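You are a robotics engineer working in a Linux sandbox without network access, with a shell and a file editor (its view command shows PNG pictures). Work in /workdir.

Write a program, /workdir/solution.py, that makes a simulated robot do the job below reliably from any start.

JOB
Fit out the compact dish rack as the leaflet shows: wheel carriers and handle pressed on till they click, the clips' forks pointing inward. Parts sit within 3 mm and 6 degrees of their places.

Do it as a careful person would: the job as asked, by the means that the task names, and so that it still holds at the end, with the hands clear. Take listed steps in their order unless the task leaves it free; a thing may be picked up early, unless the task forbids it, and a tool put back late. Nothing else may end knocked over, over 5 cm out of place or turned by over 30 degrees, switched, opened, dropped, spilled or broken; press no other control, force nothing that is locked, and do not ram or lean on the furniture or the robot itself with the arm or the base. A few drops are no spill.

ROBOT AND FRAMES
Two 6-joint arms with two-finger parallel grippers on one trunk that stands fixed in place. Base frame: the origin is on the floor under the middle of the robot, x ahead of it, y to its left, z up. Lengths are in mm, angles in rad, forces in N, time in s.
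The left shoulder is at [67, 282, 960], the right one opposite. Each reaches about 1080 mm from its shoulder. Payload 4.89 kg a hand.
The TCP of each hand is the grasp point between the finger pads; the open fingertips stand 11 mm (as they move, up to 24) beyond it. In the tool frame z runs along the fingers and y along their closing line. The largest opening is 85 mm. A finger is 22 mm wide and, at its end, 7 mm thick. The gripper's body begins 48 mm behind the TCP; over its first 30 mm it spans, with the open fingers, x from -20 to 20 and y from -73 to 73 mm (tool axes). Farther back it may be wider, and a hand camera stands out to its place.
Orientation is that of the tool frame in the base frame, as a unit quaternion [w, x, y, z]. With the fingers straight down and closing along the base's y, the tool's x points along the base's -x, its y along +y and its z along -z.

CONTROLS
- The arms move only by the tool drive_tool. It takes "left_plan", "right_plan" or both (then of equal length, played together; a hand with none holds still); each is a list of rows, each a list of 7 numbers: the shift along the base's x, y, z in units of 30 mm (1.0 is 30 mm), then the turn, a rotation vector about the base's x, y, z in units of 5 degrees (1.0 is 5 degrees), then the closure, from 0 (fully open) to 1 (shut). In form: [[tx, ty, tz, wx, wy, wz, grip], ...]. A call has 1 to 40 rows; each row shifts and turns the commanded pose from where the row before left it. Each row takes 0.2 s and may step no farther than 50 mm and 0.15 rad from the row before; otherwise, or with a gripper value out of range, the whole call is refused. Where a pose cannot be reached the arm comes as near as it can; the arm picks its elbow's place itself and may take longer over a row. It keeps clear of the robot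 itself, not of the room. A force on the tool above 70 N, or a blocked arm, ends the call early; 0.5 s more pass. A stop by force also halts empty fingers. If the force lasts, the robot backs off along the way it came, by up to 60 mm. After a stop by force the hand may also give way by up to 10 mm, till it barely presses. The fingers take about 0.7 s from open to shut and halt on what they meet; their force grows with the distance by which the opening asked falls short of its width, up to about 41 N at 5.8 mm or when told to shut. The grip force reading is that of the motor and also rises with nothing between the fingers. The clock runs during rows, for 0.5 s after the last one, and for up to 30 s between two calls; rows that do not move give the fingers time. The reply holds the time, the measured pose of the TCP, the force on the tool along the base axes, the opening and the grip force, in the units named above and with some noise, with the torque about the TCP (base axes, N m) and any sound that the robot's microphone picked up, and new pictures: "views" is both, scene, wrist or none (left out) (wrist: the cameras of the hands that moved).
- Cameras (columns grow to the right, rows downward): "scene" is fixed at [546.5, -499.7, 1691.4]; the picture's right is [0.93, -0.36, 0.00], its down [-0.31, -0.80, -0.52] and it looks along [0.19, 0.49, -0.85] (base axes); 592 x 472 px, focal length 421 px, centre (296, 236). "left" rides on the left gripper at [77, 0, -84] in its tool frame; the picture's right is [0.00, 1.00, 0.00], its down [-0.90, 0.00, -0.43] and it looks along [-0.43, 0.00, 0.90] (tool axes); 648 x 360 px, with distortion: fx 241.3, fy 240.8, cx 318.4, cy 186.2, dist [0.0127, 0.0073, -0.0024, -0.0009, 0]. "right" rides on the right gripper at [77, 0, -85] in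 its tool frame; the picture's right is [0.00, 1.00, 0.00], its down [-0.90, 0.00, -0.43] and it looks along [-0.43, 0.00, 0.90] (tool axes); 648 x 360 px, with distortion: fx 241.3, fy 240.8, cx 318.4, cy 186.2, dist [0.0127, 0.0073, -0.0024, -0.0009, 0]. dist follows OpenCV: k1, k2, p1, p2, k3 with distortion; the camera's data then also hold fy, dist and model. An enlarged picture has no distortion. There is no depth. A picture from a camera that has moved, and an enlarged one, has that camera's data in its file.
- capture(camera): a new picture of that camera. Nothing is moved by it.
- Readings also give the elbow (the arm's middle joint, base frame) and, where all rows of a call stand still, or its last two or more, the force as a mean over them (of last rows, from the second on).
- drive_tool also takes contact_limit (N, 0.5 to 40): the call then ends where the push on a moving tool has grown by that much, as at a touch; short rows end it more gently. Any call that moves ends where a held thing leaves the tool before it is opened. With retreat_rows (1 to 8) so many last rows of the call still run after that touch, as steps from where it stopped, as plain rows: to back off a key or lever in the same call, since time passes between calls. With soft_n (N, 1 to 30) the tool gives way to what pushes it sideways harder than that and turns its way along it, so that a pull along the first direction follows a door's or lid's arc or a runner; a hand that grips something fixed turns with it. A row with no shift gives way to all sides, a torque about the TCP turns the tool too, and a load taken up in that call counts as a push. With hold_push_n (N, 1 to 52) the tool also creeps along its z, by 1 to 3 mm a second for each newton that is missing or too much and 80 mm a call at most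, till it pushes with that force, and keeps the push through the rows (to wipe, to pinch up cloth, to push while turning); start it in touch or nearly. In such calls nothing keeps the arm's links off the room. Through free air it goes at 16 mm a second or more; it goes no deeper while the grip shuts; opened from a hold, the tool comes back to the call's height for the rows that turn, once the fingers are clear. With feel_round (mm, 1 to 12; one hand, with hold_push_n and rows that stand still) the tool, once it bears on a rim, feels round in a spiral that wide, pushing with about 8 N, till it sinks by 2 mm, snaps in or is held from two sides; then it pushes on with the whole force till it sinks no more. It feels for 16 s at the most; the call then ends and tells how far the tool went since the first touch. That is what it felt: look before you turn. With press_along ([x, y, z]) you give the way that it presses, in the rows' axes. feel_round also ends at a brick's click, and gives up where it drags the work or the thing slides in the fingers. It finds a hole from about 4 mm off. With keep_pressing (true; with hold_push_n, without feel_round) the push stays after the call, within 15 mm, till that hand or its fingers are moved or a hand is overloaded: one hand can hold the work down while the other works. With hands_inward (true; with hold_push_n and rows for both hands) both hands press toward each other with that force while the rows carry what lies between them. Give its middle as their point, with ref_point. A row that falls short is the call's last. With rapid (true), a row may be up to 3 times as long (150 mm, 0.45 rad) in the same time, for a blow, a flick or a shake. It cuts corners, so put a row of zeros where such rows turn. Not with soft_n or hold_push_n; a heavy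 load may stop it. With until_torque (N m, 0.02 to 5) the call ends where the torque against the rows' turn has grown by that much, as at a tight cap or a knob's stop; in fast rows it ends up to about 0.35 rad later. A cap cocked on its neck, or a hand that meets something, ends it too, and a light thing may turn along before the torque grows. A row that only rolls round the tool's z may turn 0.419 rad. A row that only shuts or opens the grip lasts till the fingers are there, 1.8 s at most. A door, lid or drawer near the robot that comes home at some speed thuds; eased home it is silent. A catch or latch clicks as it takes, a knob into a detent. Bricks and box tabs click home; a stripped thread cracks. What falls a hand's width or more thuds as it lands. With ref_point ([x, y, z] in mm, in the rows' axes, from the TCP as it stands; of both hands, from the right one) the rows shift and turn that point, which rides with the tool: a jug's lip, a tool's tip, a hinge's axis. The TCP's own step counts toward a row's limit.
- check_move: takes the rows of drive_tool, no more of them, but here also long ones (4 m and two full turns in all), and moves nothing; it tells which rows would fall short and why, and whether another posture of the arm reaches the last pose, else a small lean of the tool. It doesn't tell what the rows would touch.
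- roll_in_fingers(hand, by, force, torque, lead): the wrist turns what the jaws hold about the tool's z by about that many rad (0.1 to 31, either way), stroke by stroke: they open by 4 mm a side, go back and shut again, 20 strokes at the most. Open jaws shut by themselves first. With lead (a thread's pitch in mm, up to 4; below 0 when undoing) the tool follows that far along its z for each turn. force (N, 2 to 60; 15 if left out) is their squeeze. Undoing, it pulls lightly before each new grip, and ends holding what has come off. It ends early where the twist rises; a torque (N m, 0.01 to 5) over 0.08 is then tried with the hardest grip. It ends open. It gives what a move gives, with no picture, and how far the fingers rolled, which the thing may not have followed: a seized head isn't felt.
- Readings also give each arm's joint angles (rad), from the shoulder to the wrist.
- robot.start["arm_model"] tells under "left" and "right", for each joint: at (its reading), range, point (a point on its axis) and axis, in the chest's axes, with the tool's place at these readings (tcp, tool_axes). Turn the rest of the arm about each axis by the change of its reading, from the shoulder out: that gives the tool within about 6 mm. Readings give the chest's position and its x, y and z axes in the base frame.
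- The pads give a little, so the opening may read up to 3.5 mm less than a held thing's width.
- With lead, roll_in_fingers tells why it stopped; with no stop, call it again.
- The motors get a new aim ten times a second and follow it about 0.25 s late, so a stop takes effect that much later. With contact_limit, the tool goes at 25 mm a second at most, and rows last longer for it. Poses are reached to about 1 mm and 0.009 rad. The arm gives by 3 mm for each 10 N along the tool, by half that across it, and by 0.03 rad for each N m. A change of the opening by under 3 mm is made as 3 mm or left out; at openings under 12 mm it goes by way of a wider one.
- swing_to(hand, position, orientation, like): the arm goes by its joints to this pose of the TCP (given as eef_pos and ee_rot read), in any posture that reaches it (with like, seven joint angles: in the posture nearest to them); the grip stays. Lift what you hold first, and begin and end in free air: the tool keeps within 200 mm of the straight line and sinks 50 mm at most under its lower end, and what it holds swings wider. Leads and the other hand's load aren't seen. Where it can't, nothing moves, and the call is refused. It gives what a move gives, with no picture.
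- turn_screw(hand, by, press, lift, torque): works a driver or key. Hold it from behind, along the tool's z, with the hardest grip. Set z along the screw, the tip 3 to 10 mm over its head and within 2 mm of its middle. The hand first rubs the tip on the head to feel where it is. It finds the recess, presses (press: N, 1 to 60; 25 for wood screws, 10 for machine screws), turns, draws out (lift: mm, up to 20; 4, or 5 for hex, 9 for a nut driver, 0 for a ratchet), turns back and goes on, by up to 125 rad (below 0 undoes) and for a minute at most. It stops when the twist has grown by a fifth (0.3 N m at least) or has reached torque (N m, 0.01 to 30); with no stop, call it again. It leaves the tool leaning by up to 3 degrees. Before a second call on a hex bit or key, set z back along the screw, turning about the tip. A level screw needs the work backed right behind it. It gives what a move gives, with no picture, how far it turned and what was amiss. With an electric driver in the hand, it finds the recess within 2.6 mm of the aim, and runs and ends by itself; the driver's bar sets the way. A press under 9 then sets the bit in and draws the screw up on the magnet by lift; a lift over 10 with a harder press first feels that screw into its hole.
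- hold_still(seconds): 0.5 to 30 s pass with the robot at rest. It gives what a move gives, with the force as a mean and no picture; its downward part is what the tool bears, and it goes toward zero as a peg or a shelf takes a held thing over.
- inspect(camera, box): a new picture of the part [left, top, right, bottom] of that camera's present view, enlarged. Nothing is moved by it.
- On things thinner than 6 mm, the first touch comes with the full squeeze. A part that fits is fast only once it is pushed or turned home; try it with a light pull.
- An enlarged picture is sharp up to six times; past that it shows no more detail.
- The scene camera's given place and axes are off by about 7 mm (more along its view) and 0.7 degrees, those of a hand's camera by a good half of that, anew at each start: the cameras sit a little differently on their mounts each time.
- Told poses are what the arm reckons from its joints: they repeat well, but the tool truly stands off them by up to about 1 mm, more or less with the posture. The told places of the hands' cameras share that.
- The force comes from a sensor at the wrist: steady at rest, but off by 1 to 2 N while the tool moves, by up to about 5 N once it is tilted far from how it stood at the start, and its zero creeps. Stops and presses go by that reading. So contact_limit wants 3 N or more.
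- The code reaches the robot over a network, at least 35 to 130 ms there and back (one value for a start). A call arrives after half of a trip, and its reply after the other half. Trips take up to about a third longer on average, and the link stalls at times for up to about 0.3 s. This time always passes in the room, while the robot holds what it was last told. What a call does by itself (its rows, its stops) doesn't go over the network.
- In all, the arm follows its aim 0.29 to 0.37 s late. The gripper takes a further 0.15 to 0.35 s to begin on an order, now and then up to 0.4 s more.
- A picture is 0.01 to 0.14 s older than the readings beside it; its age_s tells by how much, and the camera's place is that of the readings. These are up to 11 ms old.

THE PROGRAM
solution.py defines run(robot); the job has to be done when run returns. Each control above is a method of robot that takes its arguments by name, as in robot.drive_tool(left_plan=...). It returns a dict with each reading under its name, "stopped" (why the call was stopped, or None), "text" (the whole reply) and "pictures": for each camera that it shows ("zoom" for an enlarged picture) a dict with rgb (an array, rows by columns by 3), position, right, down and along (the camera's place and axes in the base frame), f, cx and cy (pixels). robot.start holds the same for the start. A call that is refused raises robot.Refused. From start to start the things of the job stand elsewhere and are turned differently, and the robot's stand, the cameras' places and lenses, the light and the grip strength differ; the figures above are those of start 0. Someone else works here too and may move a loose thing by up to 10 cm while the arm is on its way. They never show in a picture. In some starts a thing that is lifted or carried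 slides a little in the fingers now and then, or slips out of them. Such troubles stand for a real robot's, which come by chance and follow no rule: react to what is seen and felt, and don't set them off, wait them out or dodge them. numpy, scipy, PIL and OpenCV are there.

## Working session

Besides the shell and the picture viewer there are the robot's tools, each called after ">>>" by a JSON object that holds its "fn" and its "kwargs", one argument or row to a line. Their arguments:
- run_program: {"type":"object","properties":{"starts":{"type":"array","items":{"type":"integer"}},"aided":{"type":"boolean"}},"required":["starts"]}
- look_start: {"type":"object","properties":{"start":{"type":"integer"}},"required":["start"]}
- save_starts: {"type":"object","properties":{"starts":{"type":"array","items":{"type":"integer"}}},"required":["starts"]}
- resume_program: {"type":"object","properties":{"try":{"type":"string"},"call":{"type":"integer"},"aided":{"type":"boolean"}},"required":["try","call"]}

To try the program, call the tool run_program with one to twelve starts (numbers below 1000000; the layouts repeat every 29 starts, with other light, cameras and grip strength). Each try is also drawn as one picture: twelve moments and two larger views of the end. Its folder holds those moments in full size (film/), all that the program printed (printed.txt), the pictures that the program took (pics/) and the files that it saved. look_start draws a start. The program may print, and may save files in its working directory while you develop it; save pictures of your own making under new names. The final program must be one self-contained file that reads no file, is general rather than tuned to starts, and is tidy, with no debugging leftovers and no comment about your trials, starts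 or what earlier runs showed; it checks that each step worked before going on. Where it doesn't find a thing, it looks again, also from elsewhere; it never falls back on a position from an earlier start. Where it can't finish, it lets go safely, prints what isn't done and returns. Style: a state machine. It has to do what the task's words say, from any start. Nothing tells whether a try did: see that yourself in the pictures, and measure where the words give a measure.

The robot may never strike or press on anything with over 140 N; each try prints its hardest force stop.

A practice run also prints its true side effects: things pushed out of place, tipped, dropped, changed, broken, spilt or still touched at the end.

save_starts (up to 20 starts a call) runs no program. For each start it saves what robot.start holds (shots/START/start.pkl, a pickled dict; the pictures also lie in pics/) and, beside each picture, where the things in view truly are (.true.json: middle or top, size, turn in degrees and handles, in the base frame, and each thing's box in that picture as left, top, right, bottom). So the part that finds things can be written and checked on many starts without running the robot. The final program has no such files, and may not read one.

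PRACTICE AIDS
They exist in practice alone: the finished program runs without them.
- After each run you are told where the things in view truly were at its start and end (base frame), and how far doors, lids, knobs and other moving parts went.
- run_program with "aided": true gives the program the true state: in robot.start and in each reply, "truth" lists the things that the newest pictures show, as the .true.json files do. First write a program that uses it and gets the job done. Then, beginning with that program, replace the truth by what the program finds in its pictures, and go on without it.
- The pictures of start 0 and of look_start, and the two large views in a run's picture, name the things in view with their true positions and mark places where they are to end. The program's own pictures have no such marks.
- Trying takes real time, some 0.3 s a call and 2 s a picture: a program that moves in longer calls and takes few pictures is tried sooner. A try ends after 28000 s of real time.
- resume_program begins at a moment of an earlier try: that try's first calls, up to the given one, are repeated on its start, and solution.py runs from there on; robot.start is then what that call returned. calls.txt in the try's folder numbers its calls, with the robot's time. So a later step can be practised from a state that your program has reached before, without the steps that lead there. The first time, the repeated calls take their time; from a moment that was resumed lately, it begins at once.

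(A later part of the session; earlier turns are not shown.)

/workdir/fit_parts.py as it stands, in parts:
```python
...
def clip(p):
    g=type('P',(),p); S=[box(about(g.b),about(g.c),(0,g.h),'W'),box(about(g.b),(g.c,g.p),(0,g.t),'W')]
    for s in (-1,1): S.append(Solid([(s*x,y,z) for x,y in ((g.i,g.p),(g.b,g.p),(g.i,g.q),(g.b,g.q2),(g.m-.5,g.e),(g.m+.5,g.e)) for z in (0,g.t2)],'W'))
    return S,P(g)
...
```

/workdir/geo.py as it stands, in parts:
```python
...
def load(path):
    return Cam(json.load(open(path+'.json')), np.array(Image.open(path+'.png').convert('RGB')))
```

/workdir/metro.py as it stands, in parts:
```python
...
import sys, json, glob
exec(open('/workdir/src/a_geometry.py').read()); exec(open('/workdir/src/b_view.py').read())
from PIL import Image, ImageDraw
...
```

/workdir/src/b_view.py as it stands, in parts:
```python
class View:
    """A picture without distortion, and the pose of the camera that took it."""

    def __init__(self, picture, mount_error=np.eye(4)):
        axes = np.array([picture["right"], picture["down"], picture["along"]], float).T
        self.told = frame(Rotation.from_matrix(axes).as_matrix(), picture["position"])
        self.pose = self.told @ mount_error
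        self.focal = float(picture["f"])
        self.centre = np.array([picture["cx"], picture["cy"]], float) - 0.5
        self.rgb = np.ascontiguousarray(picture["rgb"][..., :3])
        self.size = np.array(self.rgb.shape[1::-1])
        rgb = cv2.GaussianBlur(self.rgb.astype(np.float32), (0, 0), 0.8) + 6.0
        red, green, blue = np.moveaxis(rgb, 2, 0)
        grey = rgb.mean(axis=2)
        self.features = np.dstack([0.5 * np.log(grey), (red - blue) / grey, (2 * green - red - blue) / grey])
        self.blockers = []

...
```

View /workdir/pics/a.png

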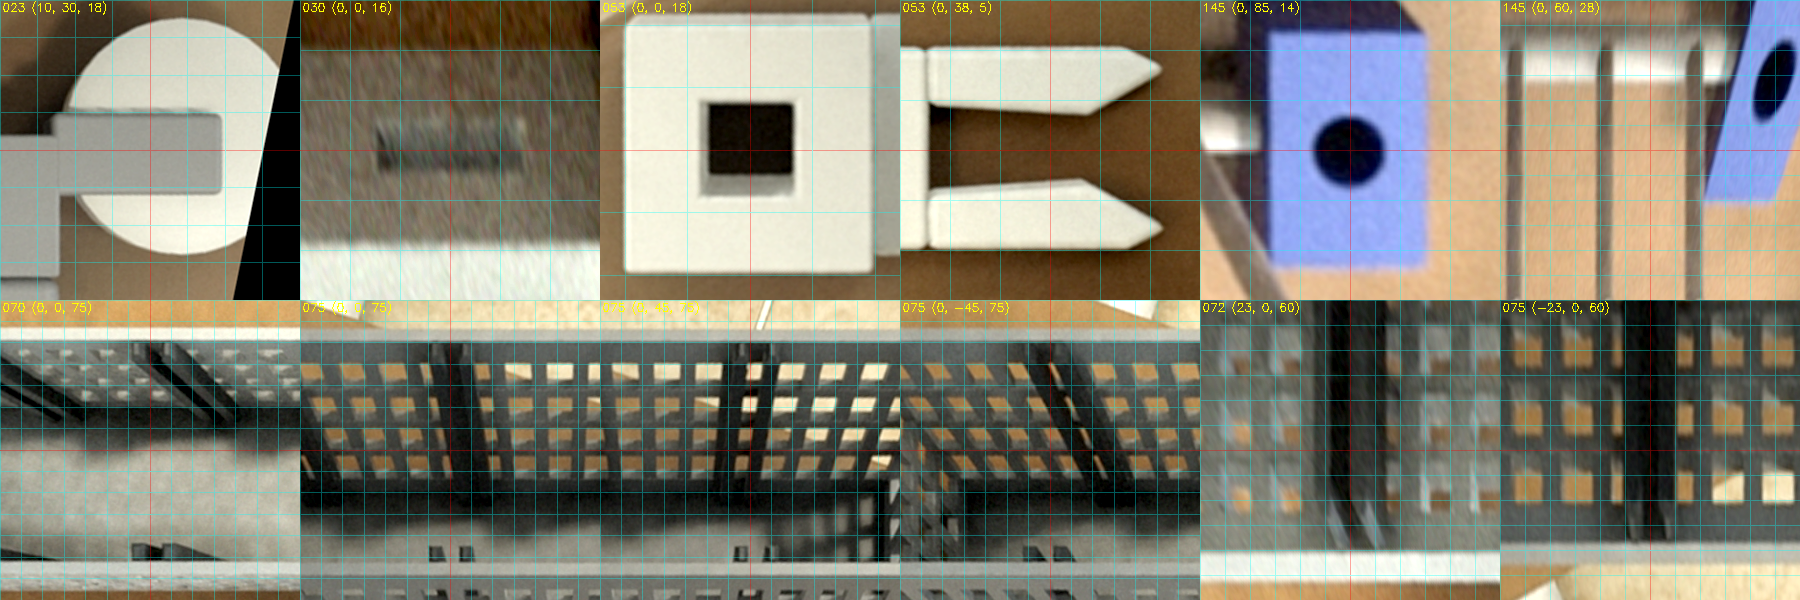

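```bash
cd /workdir
cat > src/a_geometry.py <<'EOF'
"""Fits out the compact dish rack in the leaflet's order.

Each hand camera is calibrated on the rack and on its own fingers. Parts are found by
their colours, then measured by fitting models of their outlines to the pictures. A part
that one grasp can't take to its place is set down on the table and taken anew.
Lengths are in mm, forces in N; poses are 4 x 4 matrices.
"""
import itertools
from collections import namedtuple

import cv2
import numpy as np
from scipy import ndimage
from scipy.spatial import ConvexHull
from scipy.spatial.transform import Rotation

# ---------------------------------------------------------------- geometry

X, Y, Z = np.eye(3)


def turn(axis, degrees):
    return Rotation.from_rotvec(np.radians(degrees) * np.asarray(axis, float)).as_matrix()


def frame(rotation=None, position=(0, 0, 0)):
    T = np.eye(4)
    if rotation is not None:
        T[:3, :3] = rotation
    T[:3, 3] = position
    return T


def inverse(T):
    return frame(T[:3, :3].T, -T[:3, :3].T @ T[:3, 3])


def apply(T, points):
    return np.asarray(points, float) @ T[:3, :3].T + T[:3, 3]


def shifted(T, shift):
    moved = np.array(T, float)
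    moved[..., :3, 3] += shift
    return moved


def twist(six, centre=np.zeros(3)):
    """A shift (mm) and a turn (rad) about centre, as one transform."""
    R = Rotation.from_rotvec(six[3:]).as_matrix()
    return frame(R, six[:3] + centre - R @ centre)


def rotation_between(A, B):
    return Rotation.from_matrix(B[:3, :3] @ A[:3, :3].T).as_rotvec()


def gap(A, B):
    """How far two poses lie apart, in mm and in degrees."""
    return np.linalg.norm(A[:3, 3] - B[:3, 3]), np.degrees(np.linalg.norm(rotation_between(A, B)))


def unit(v):
    return v / np.maximum(np.linalg.norm(v, axis=-1, keepdims=True), 1e-9)


def ramp(value, zero, one):
    return np.clip((value - zero) / (one - zero), 0.0, 1.0)


class Solid:
    """A convex piece: the hull of its corners, grown by a radius. Only traced ones give edges."""

    def __init__(self, corners, tint, radius=0.0, traced=True):
        self.corners, self.tint = np.asarray(corners, float), tint
        self.radius, self.traced = radius, traced
        points = self.corners
        if len(points) == 2:
            along = unit(points[1] - points[0])
            side = unit(np.cross(along, (0.3, 0.5, 0.81)))
            ring = [turn(along, a) @ side * 0.01 for a in range(0, 360, 45)]
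            points = (points[:, None] + ring).reshape(-1, 3)
        planes = ConvexHull(points).equations
        planes = planes[np.unique(planes.round(4) + 0.0, axis=0, return_index=True)[1]]
        self.planes = planes - (0, 0, 0, radius)


Body = namedtuple("Body", "solids pose")


def about(half, middle=0.0):
    return middle - half, middle + half


def box(x, y, z, tint, radius=0.0, traced=True):
    spans = [(min(s) + radius, max(s) - radius) for s in (x, y, z)]
    return Solid(list(itertools.product(*spans)), tint, radius, traced)


def rod(start, end, radius, tint):
    return Solid([start, end], tint, radius)


def corners_of(solids):
    return np.concatenate([s.corners + sign * s.radius * axis
                           for s in solids for sign in (-1, 1) for axis in (X, Y, Z)])


def depth_inside(solids, points):
    """How deep points lie in the solids; negative outside."""
    return np.max([-(points @ s.planes[:, :3].T + s.planes[:, 3]).max(axis=-1) for s in solids], axis=0)


def first_hit(body, origins, ways):
    """Distance along each ray to the first solid of body, and that solid's index."""
    local = inverse(body.pose)
    origins, ways = apply(local, origins), ways @ local[:3, :3].T
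    nearest, which = np.full(len(ways), np.inf), np.full(len(ways), -1)
    for index, solid in enumerate(body.solids):
        slope = solid.planes[:, :3] @ ways.T
        slope[np.abs(slope) < 1e-9] = 1e-9
        reach = -(solid.planes[:, :3] @ np.atleast_2d(origins).T + solid.planes[:, 3:]) / slope
        enter = np.where(slope < 0, reach, 0).max(axis=0)
        hit = (enter < np.where(slope > 0, reach, np.inf).min(axis=0)) & (enter < nearest)
        nearest[hit], which[hit] = enter[hit], index
    return nearest, which
EOF
cat > src/c_shapes.py <<'EOF'


# ---------------------------------------------------------------- shapes
# Every shape stands on its origin with z up, as it does in the finished rack.

BOTH = (-1, 1)
PEG_ROWS = (-38.8, 1.2, 41.2, 81.2, 121.2)
POSTS = (21.1, 101.1)
GROOVES = (-46.0, 0.0, 46.0)


def rack_shape():
    solids = [box(about(130.5), about(163.8), (0, 19.7), "wood")]
    for s in BOTH:
        for z in (22, 64.9, 97.7):
            solids += [rod((118 * s, -141, z), (118 * s, 141, z), 2, "wire"),
                       rod((-105, 154.2 * s, z), (105, 154.2 * s, z), 2, "wire")]
        solids += [rod((118 * s, y, 32), (118 * s, y, 97), 2, "wire") for y in range(-140, 141, 40)]
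        solids += [rod((x, 154.2 * s, 32), (x, 154.2 * s, 97), 2, "wire") for x in (-85, -30, 30, 85)]
        solids += [rod((30 * s, -144, 22), (30 * s, 144, 22), 2, "wire"),
                   box((76.4 * s, 102.5 * s), (-145, 139), (24, 27.8), "dark"),
                   box((96 * s, 101 * s), (-139, -80), (27.8, 40), "dark", traced=False),
                   box((76.4 * s, 96 * s), (-144.3, -139.3), (27.8, 40), "dark", traced=False),
                   box((76.4 * s, 96 * s), (-79.5, -74.5), (27.8, 40), "dark", traced=False),
                   box((120.5 * s, 130.5 * s), about(105), (19.7, 26), "wood", traced=False),
                   box(about(12), (156.5 * s, 163.8 * s), (19.7, 26), "wood", traced=False)]
        for t in BOTH:
            solids += [box(about(12, 64 * s), (152.4 * t, 188 * t), (31.6, 31.7), "steel"),
                       box(about(11.2, 64 * s), (153 * t, 187.2 * t), (22, 31), "table", traced=False),
                       box(about(7, 64 * s), about(2, 180 * t), (31.7, 47.7), "steel", traced=False)]
    solids += [rod((-108, y, 22.5), (108, y, 22.5), 2, "wire") for y in range(-140, 141, 40)]
    for y in POSTS:
        solids += [box(about(9.8, 118), about(9.8, y), (94, 101.7), "dark", 0.8),
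                   box(about(3.5, 118), about(3.5, y), (101.7, 118.3), "dark", 0.8)]
    return solids + [box(about(6.7, -118), about(44), (101.6, 101.7), "steel"),
                     box(about(6.2, -118), about(43.5), (94, 101), "table", traced=False),
                     box(about(2, -118), about(24.7), (101.7, 117.7), "steel", traced=False)]


def carrier_shape():
    solids = [box(about(9.8), about(18), (16, 34.5), "grey"), box(about(9.9), about(18), (34, 46), "grey", 1.5)]
    angles = np.radians(np.arange(0, 360, 15))
    for s in BOTH:
        solids.append(Solid([(x, 34.7 * s + 16 * np.cos(a), 16 + 16 * np.sin(a))
                             for x in about(6.5) for a in angles], "white"))
        solids += [box((7.3 * t, 9.8 * t), (17.5 * s, 39.6 * s), (13.2, 23.8), "grey") for t in BOTH]
    return solids


def tine_shape():
    solids = [box(about(6), about(16), (4, 64), "blue", 1.5), rod((0, -77, 8.2), (0, 77, 8.2), 2.5, "wire")]
    for s in BOTH:
        solids.append(box(about(12), about(8, 85 * s), (0, 14), "blue", 0.5))
        solids += [rod((0, y * s, 10), (0, y * s, 48), 1.8, "wire") for y in (33, 51, 69)]
    return solids


def basket_shape():
    solids = [box(about(29), about(95), (0, 3), "dark")]
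    for s in BOTH:
        solids += [box((26 * s, 29 * s), about(95), (72, 75), "grey"),
                   box(about(29), (92 * s, 95 * s), (72, 75), "grey"),
                   box((26 * s, 28.8 * s), about(94), (3, 72), "dark", traced=False),
                   box(about(28), (92 * s, 94.8 * s), (3, 72), "dark", traced=False)]
        solids += [box((26 * s, 29 * s), (92 * t, 95 * t), (3, 72), "dark") for t in BOTH]
    return solids


def divider_shape():
    return [box(about(1.5), about(25.5), (0, 72), "white"), box(about(3), about(16), (72, 92), "white", 1)]


def clip_shape():
    prong = ((4.2, 26), (9.9, 26), (3.4, 42), (9.9, 46), (7.7, 49.7), (8.3, 49.7))
    return ([box(about(10), about(10), (0, 18), "white", 0.5), box(about(10), (10, 26), (0, 5), "white", 0.5)]
            + [Solid([(x * s, y, z) for x, y in prong for z in (0, 5)], "white") for s in BOTH])


def handle_shape():
    return ([box(about(9), about(55), (0, 28), "blue", 1.5)]
            + [box((8.5 * s, 9.4 * s), about(47), (5, 18), "steel") for s in BOTH])


def holder_shape():
    return [box(about(60), about(34), (0, 26), "wood")]


def fingertip(width):
    """How far the fingertips stand beyond the TCP at this opening."""
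    return np.sqrt(57.15 ** 2 - (width / 2 - 5) ** 2) - 32.3


def finger_shape(width):
    """Both fingers in the tool frame; only the pads are traced."""
    tip, solids = fingertip(width), []
    outline = [(s * x, tip - z) for s in BOTH for x, z in ((11, 37), (11, 3.5), (10, 1), (7.5, 0))]
    for s in BOTH:
        inner = width / 2
        solids += [Solid([(x, s * y, z) for x, z in outline for y in (inner, inner + 7)], "black"),
                   box(about(8), (s * (inner + 6), s * (inner + 14)), (tip - 40, tip - 5), "black", traced=False),
                   box(about(15), (s * (inner - 1.5), s * (inner + 18)), (tip - 60, tip - 35), "black", traced=False),
                   box(about(20), (s * (inner - 5), s * (inner + 38)), (-70, tip - 43), "black", traced=False)]
    return solids


RACK, HOLDER = rack_shape(), holder_shape()
EOF
cat > src/d_view.py <<'EOF'


# ---------------------------------------------------------------- fitting outlines to pictures

# Rough warmth, (red - blue) / grey, and brightness of each surface: they tell which way an edge runs.
TINTS = {"table": (0.65, 0.3), "wood": (0.42, 0.6), "white": (0.08, 0.85), "wire": (0.02, 0.52),
         "steel": (0.05, 0.45), "grey": (0.0, 0.38), "dark": (0.0, 0.17), "black": (0.05, 0.05),
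         "blue": (-1.2, 0.2)}


class View:
    """A picture without distortion, and the pose of the camera that took it."""

    def __init__(self, picture, tool_in_camera, mount_error, width):
        axes = np.array([picture["right"], picture["down"], picture["along"]], float).T
        self.told = frame(Rotation.from_matrix(axes).as_matrix(), picture["position"])
        self.pose = self.told @ mount_error
        self.tool = self.told @ tool_in_camera
        self.fingers = Body(finger_shape(width), self.tool)
        self.focal = float(picture["f"])
        self.centre = np.array([picture["cx"], picture["cy"]], float) - 0.5
        self.rgb = cv2.GaussianBlur(np.array(picture["rgb"][..., :3], np.float32), (0, 0), 0.7) + 5.0
        self.size = np.array(self.rgb.shape[1::-1])

    @property
    def eye(self):
        return self.pose[:3, 3]

    def project(self, points):
        q = (np.asarray(points, float) - self.eye) @ self.pose[:3, :3]
        depth = np.maximum(q[..., 2], 1.0)
        return self.focal * q[..., :2] / depth[..., None] + self.centre, depth

    def holds(self, pixels, border=0):
        return np.all((pixels >= border) & (pixels <= self.size - 1 - border), axis=-1)

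    def silhouette(self, bodies, grow=0.0):
        """Mask of the pixels that the bodies, grown by so many mm, cover."""
        mask = np.zeros(self.size[::-1], np.uint8)
        for body in bodies:
            for solid in body.solids:
                pixels, depth = self.project(apply(body.pose, solid.corners))
                if depth.min() > 5:
                    hull = cv2.convexHull(np.clip(pixels, -9000, 9000).round().astype(np.int32))
                    cv2.fillConvexPoly(mask, hull, 1)
                    width = int(2 * (solid.radius + grow) * self.focal / depth.mean())
                    cv2.polylines(mask, [hull], True, 1, min(max(width, 1), 200))
        return mask > 0


def outline(view, body, scenery):
    """Visible points on the outlines of a body's solids: place, outward normal, expected contrast."""
    found = []
    for index, solid in enumerate(body.solids):
        corners = apply(body.pose, solid.corners)
        pixels, depth = view.project(corners)
        if not solid.traced or depth.min() < 15:
            continue
        hull = cv2.convexHull(pixels.astype(np.float32), returnPoints=False).ravel()
        ends = np.roll(hull, -1)
        spacing = np.clip(2.5 * view.focal / depth.mean(), 4.0, 8.0)
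        counts = np.minimum(np.linalg.norm(pixels[ends] - pixels[hull], axis=1) / spacing + 0.7, 300).astype(int)
        edge = np.repeat(np.arange(len(hull)), counts)
        share = (np.arange(len(edge)) - (np.cumsum(counts) - counts)[edge] + 0.5) / counts[edge]
        along = corners[ends[edge]] - corners[hull[edge]]
        points = corners[hull[edge]] + along * share[:, None]
        normals = unit(np.cross(along, points - view.eye))
        found.append(np.column_stack([points + solid.radius * normals, normals, np.full(len(edge), index)]))
    found = np.concatenate(found or [np.zeros((0, 7))])
    found = found[view.holds(view.project(found[:, :3])[0], 4)]
    points, normals, owner = found[:, :3], found[:, 3:6], found[:, 6].astype(int)
    distance = np.linalg.norm(points - view.eye, axis=1)
    step = np.maximum(0.7, 1.2 * distance / view.focal)[:, None]
    inner, inner_owner = first_hit(body, view.eye, unit(points - 0.3 * normals - view.eye))
    seen = (inner_owner == owner) | (inner > distance - 0.5)
    behind, backdrop = np.full(len(points), np.inf), np.tile(TINTS["table"], (len(points), 1))
    outer_rays = unit(points + step * normals - view.eye)
    for other in [body, *scenery]:
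        hit, which = first_hit(other, view.eye, outer_rays)
        nearer = hit < behind
        behind[nearer] = hit[nearer]
        backdrop[nearer] = np.array([TINTS[s.tint] for s in other.solids])[which[nearer]]
    contrast = backdrop - np.array([TINTS[s.tint] for s in body.solids])[owner]
    seen &= behind > distance - np.where(np.abs(contrast[:, 0]) > 0.2, 1.5, -0.8)
    seen &= np.abs(contrast).max(axis=1) > 0.2
    return points[seen], normals[seen], contrast[seen]


def find_edges(view, points, normals, contrast, reach):
    """Searches across each outline point for an edge of the expected sense, up to reach mm away."""
    pixels, depth = view.project(points)
    across = unit(view.project(points + 0.1 * normals)[0] - pixels)
    scale = view.focal / depth
    span = int(np.clip(np.ceil(reach * np.median(scale)), 3, 70))
    steps = np.arange(-span - 2, span + 3)
    line = pixels[:, None] + steps[:, None] * across[:, None]
    sideways = (across[:, ::-1] * (1, -1))[:, None]
    rgb = np.mean([cv2.remap(view.rgb, (line + offset * sideways).astype(np.float32), None, cv2.INTER_LINEAR,
                             borderMode=cv2.BORDER_REPLICATE) for offset in (-1.5, 0, 1.5)], axis=0)
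    grey = rgb.mean(axis=2)
    warmth = (rgb[..., 0] - rgb[..., 2]) / grey
    slope = np.linalg.norm(rgb[:, 3:-1] - rgb[:, 1:-3], axis=2) / grey.mean(axis=1, keepdims=True)
    warmer = (warmth[:, 4:] - warmth[:, :-4]) * np.sign(contrast[:, :1])
    brighter = np.log(grey[:, 4:] / grey[:, :-4]) * np.sign(contrast[:, 1:])
    agrees = np.where(np.abs(contrast[:, :1]) > 0.2,
                      ramp(warmer / np.sqrt(np.abs(contrast[:, :1]) + 1e-6), 0.02, 0.2), ramp(brighter, 0.03, 0.3))
    steps = steps[2:-2]
    peak = np.zeros(slope.shape, bool)
    peak[:, 1:-1] = (slope[:, 1:-1] >= slope[:, 2:]) & (slope[:, 1:-1] > slope[:, :-2])
    merit = peak * agrees * np.minimum(slope, 0.15 + 0.2 * slope) * np.exp(-0.5 * (steps / (0.6 * span)) ** 2)
    rows, best = np.arange(len(points)), np.clip(merit.argmax(axis=1), 1, len(steps) - 2)
    before, at, after = slope[rows, best - 1], slope[rows, best], slope[rows, best + 1]
    offset = steps[best] + np.clip(0.5 * (before - after) / np.minimum(before - 2 * at + after, -1e-6), -0.5, 0.5)
    trust = agrees[rows, best] * ramp(at, 0.03, 0.12) * (merit.max(axis=1) > 0)
    return pixels + offset[:, None] * across, across, trust, scale


Term = namedtuple("Term", "view solids pose_of scenery")
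Fit = namedtuple("Fit", "values support count")


def fit_outlines(terms, spread, reaches):
    """Finds the values that best lay each term's solids, at pose_of(values), on its picture's edges.

    The values start at zero and are expected within spread. Support is the share of the
    outline that then has an edge on it.
    """
    spread = np.asarray(spread, float)
    values, nudges = np.zeros(len(spread)), np.diag(1e-3 * spread)
    support = count = 0
    for reach in reaches:
        rows = []
        for view, solids, pose_of, scenery in terms:
            pose = pose_of(values)
            points, normals, contrast = outline(view, Body(solids, pose), scenery)
            if len(points):
                edges, across, trust, scale = find_edges(view, points, normals, contrast, reach)
                local = apply(inverse(pose), points)
                misses = np.array([((view.project(apply(pose_of(values + nudge), local))[0] - edges) * across).sum(1)
                                   for nudge in [0, *nudges]]) / scale
                rows.append(np.column_stack([misses[0], trust, scale, (misses[1:] - misses[0]).T * 1e3]))
        if not rows:
            return Fit(values, 0.0, 0)
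        rows = np.concatenate(rows)
        miss, trust, scale, slopes = rows[:, 0], rows[:, 1], rows[:, 2], rows[:, 3:]
        noise = 0.25 + 0.7 / scale
        step = np.zeros(len(spread))
        for softness in (0.5, 0.35, 0.25, 0.25):
            weight = trust / noise ** 2 / (1 + ((miss + slopes @ step) / (softness * reach + 0.4 / scale)) ** 2) ** 2 / 4
            normal = slopes.T @ (slopes * weight[:, None]) + np.eye(len(spread))
            step = -np.linalg.solve(normal, slopes.T @ (weight * miss) + values / spread)
        values = values + step * spread
        on_edge = np.abs(miss + slopes @ step) < 0.35 + 0.9 / scale
        support, count = float(np.mean(on_edge * ramp(trust, 0.05, 0.4))), len(miss)
    return Fit(values, support, count)


def fit_pose(views, body, scenery, spread, reaches, axes=np.eye(3)):
    """Refines a body's pose; spread holds its likely shifts and turns along the given axes."""
    corners = apply(body.pose, corners_of(body.solids))
    centre = (corners.min(axis=0) + corners.max(axis=0)) / 2

    def pose_of(values):
        return twist(np.r_[axes @ values[:3], axes @ values[3:]], centre) @ body.pose

    fit = fit_outlines([Term(v, body.solids, pose_of, [v.fingers, *scenery]) for v in views], spread, reaches)
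    return pose_of(fit.values), fit
EOF
rm src/b_view.py.bak 2>/dev/null; mkdir -p old; mv src/b_view.py old/; sed -i "s#/workdir/src/b_view.py#/workdir/old/b_view.py#; s#/workdir/src/a_geometry.py#/workdir/old/a_geometry.py#" metro.py
cat > src/f_arm.py <<'EOF'


# ---------------------------------------------------------------- arms

UPPER_ARM, FOREARM, WRIST_OFFSET, WRIST_AHEAD, WRIST_TO_TCP = 425.0, 392.1, 134.0, 100.0, 242.0
FULL_OPENING = 85.0
CAMERA_AXES = np.array([[0, 1, 0], [-0.9026, 0, -0.4305], [-0.4305, 0, 0.9026]]).T
DOWN = np.diag([-1.0, 1.0, -1.0])
FRAME_SIZE = np.array([648.0, 360.0])


class Mishap(Exception):
    """A step didn't work out."""


class Arm:
    """One arm with its gripper and camera.

    Joints are given as: azimuth, shoulder, elbow, wrist pitch, wrist lean and roll.
    """

    def __init__(self, robot, side):
        self.robot, self.side, self.reply = robot, side, robot.start
        self.inward = -1.0 if side == "left" else 1.0
        self.base = np.add(robot.start["chest position"], robot.start["arm_model"][side]["point"][0])
        self.aim = self.pose
        self.opening = FULL_OPENING
        picture = robot.start["pictures"][side]
        self.lens = picture["f"], np.array([picture["cx"], picture["cy"]])
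        self.camera = frame(Rotation.from_matrix(CAMERA_AXES).as_matrix(),
                            apply(inverse(self.pose), picture["position"]))
        self.mount_error = np.eye(4)

    @property
    def pose(self):
        w, x, y, z = self.reply[self.side + "_ee_rot"]
        return frame(Rotation.from_quat([x, y, z, w]).as_matrix(), self.reply[self.side + "_eef_pos"])

    @property
    def width(self):
        return float(self.reply[self.side + "_width"])

    @property
    def force(self):
        return np.array(self.reply[self.side + "_wrist_force"], float)

    def joints_for(self, poses):
        """Joint angles for tool poses in the arm's usual posture, and whether they are within reach."""
        poses = np.asarray(poses)
        tool_x, tool_z = poses[..., :3, 0], poses[..., :3, 2]
        wrist = poses[..., :3, 3] - WRIST_TO_TCP * tool_z - self.base
        radius = np.maximum(np.hypot(wrist[..., 0], wrist[..., 1]), WRIST_OFFSET)
        azimuth = np.arctan2(wrist[..., 1], wrist[..., 0]) - self.inward * np.arcsin(WRIST_OFFSET / radius)
        ahead = np.stack([np.cos(azimuth), np.sin(azimuth), 0 * azimuth], axis=-1)
        left = np.cross(Z, ahead)
        link = unit(np.cross(tool_z, left))
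        inner = wrist - WRIST_AHEAD * link
        out, up = (inner * ahead).sum(-1), inner[..., 2]
        cosine = (out ** 2 + up ** 2 - UPPER_ARM ** 2 - FOREARM ** 2) / (2 * UPPER_ARM * FOREARM)
        elbow = np.arccos(np.clip(cosine, -1, 1))
        shoulder = np.arctan2(out, up) - np.arctan2(FOREARM * np.sin(elbow), UPPER_ARM + FOREARM * np.cos(elbow))
        pitch = np.arctan2(link[..., 2], (link * ahead).sum(-1))
        lean = np.arcsin(np.clip((tool_z * left).sum(-1), -1, 1))
        roll = np.arctan2((np.cross(link, tool_x) * tool_z).sum(-1), -(link * tool_x).sum(-1))
        within = (elbow > 0.16) & (elbow < 2.6) & (np.abs(roll) < 2.98) & (np.abs(lean) < 1.15) & (np.abs(pitch) < 1.3)
        return np.stack([azimuth, shoulder, elbow, pitch, lean, roll], axis=-1), within

    def links(self, joints):
        """Tool poses for joint angles, with the elbow, the forearm's end and the two wrist centres."""
        azimuth, shoulder, elbow, pitch, lean, roll = np.moveaxis(np.asarray(joints, float)[..., None], -2, 0)
        ahead = np.cos(azimuth) * X + np.sin(azimuth) * Y
        left = np.cross(Z, ahead)
        bend = self.base + UPPER_ARM * (np.sin(shoulder) * ahead + np.cos(shoulder) * Z)
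        end = bend + FOREARM * (np.sin(shoulder + elbow) * ahead + np.cos(shoulder + elbow) * Z)
        inner = end + self.inward * WRIST_OFFSET * left
        link = np.cos(pitch) * ahead + np.sin(pitch) * Z
        outer = inner + WRIST_AHEAD * link
        tool_z = np.cos(lean) * np.cross(left, link) + np.sin(lean) * left
        tool_x = -np.cos(roll) * link + np.sin(roll) * np.cross(tool_z, link)
        poses = np.zeros(tool_z.shape[:-1] + (4, 4))
        poses[..., :3, :] = np.stack([tool_x, np.cross(tool_z, tool_x), tool_z, outer + WRIST_TO_TCP * tool_z], axis=-1)
        poses[..., 3, 3] = 1
        return poses, (bend, end, inner, outer)

    def follow(self, poses, step=40.0, rest=1, **options):
        """Drives through poses in rows of at most step mm. Returns why it stopped early, or None."""
        rows, last = [], self.aim
        for pose in poses:
            shift, rotation = pose[:3, 3] - last[:3, 3], rotation_between(last, pose)
            count = int(max(1, np.ceil(np.linalg.norm(shift) / step), np.ceil(np.linalg.norm(rotation) / 0.14)))
            rows += [[*(shift / 30 / count), *(np.degrees(rotation) / 5 / count)]] * count
            last = pose
        rows += [[0.0] * 6] * rest
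        closure = 1 - self.opening / FULL_OPENING
        for first in range(0, len(rows), 40):
            plan = [[float(v) for v in (*row, closure)] for row in rows[first:first + 40]]
            self.reply = self.robot.drive_tool(**{self.side + "_plan": plan}, **options)
            if self.reply["stopped"]:
                self.aim = self.pose
                return str(self.reply["stopped"])
        self.aim = last
        return None

    def set_opening(self, opening):
        self.opening = float(np.clip(opening, 0, FULL_OPENING))
        return self.follow([], rest=3)

    def snap(self, box):
        reply = self.robot.inspect(camera=self.side, box=[int(round(v)) for v in box])
        return View(reply["pictures"]["zoom"], inverse(self.camera), self.mount_error, self.width)

    def look_at(self, points, margin=8.0):
        """An enlarged picture that just holds the points."""
        focal, centre = self.lens
        q = apply(inverse(self.pose @ self.camera @ self.mount_error), points)
        pixels = np.clip(focal * q[:, :2] / np.maximum(q[:, 2:], 10) + centre, 0, FRAME_SIZE)
        low, high = pixels.min(axis=0) - margin, pixels.max(axis=0) + margin
        size = FRAME_SIZE * np.clip(((high - low) / FRAME_SIZE).max(), 1 / 6, 1)
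        low = np.clip((low + high - size) / 2, 0, FRAME_SIZE - size)
        return self.snap([*low, *(low + size)])
EOF
cat > devtail.py <<'EOF'


import pickle
np.set_printoptions(precision=2, suppress=True, linewidth=200)
class Rec:
    def __init__(s, robot):
        s._r = robot; s.start = robot.start; s.Refused = robot.Refused; s.log = [('start', {}, dict(robot.start))]
    def __getattr__(s, n):
        f = getattr(s._r, n)
        def g(**kw):
            r = f(**kw); s.log.append((n, kw, dict(r))); return r
        return g
    def save(s): pickle.dump(s.log, open('log.pkl', 'wb'))
EOF
cat > e2.py <<'EOF'
def run(robot):
    robot=Rec(robot)
    arms=[Arm(robot,s) for s in ('left','right')]
    def go(a,T):
        q0=a.joints_for(a.aim)[0]; q1,ok=a.joints_for(T)
        n=int(max(2,np.abs(q1-q0).max()/.1,gap(a.aim,T)[0]/35))+1
        st=a.follow(a.links(np.linspace(q0,q1,n)[1:])[0])
        if st or not ok or gap(a.pose,T)[0]>1.5: print(a.side,ok,st,gap(a.pose,T),q1,a.reply[a.side+'_joint angles'])
    park=lambda a: go(a,frame(turn(Z,-25*a.inward)@DOWN,(430,-560*a.inward,1080)))
    park(arms[1])
    for a in arms:
        s=-a.inward
        for x,y,z,yaw in ((700,45+330*s,1090,0),(860,45+300*s,1080,0),(790,45+70*s,1050,0),(735,45+75*s,1030,-75*s),(700,45-20*s,1020,55*s)):
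            go(a,frame(turn(Z,yaw)@DOWN,(x,y,z)))
            a.snap([124,10,524,232])
            if x==700 and yaw==0: a.snap([80,90,566,360])
        park(a)
    robot.save()
EOF
cat > build.sh <<'EOF'
#!/bin/bash
cd /workdir; cat src/*.py "$@" > solution.py
EOF
chmod +x build.sh; ./build.sh devtail.py e2.py; python3 - <<'EOF'
import pickle,types
exec(open('/workdir/solution.py').read())
r=types.SimpleNamespace(start=pickle.load(open('/workdir/shots/0/start.pkl','rb')))
for s in ('left','right'):
    a=Arm(r,s); q,ok=a.joints_for(a.pose); print(q,ok,r.start[s+'_joint angles'],gap(a.links(q)[0],a.pose))
    T=frame(turn(Z,70)@turn(Y,-30)@turn(X,10)@DOWN,(800,0,800)); q,ok=a.joints_for(T); print(q,ok,gap(a.links(q)[0],T))
EOF
```

```text
[ 0.05  0.12  1.72  0.    0.   -0.05] True [-0.054, 0.122, 0.0, 1.724, 1.847, 1.571, -0.054] (np.float64(5.684341886080802e-14), np.float64(0.0))
[-0.49  1.43  0.1  -0.28  0.48  1.83] False (np.float64(1.4210854715202004e-14), np.float64(1.2301725235912248e-14))
[ 0.22  0.07  1.69  0.    0.   -0.23] True [0.225, 0.072, 0.0, 1.693, 1.768, 1.571, 0.227] (np.float64(5.684341886080802e-14), np.float64(2.9949497804792116e-15))
[0.21 0.97 1.15 0.13 0.53 1.02] True (np.float64(1.214175959108492e-13), np.float64(6.077575985002933e-15))
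```

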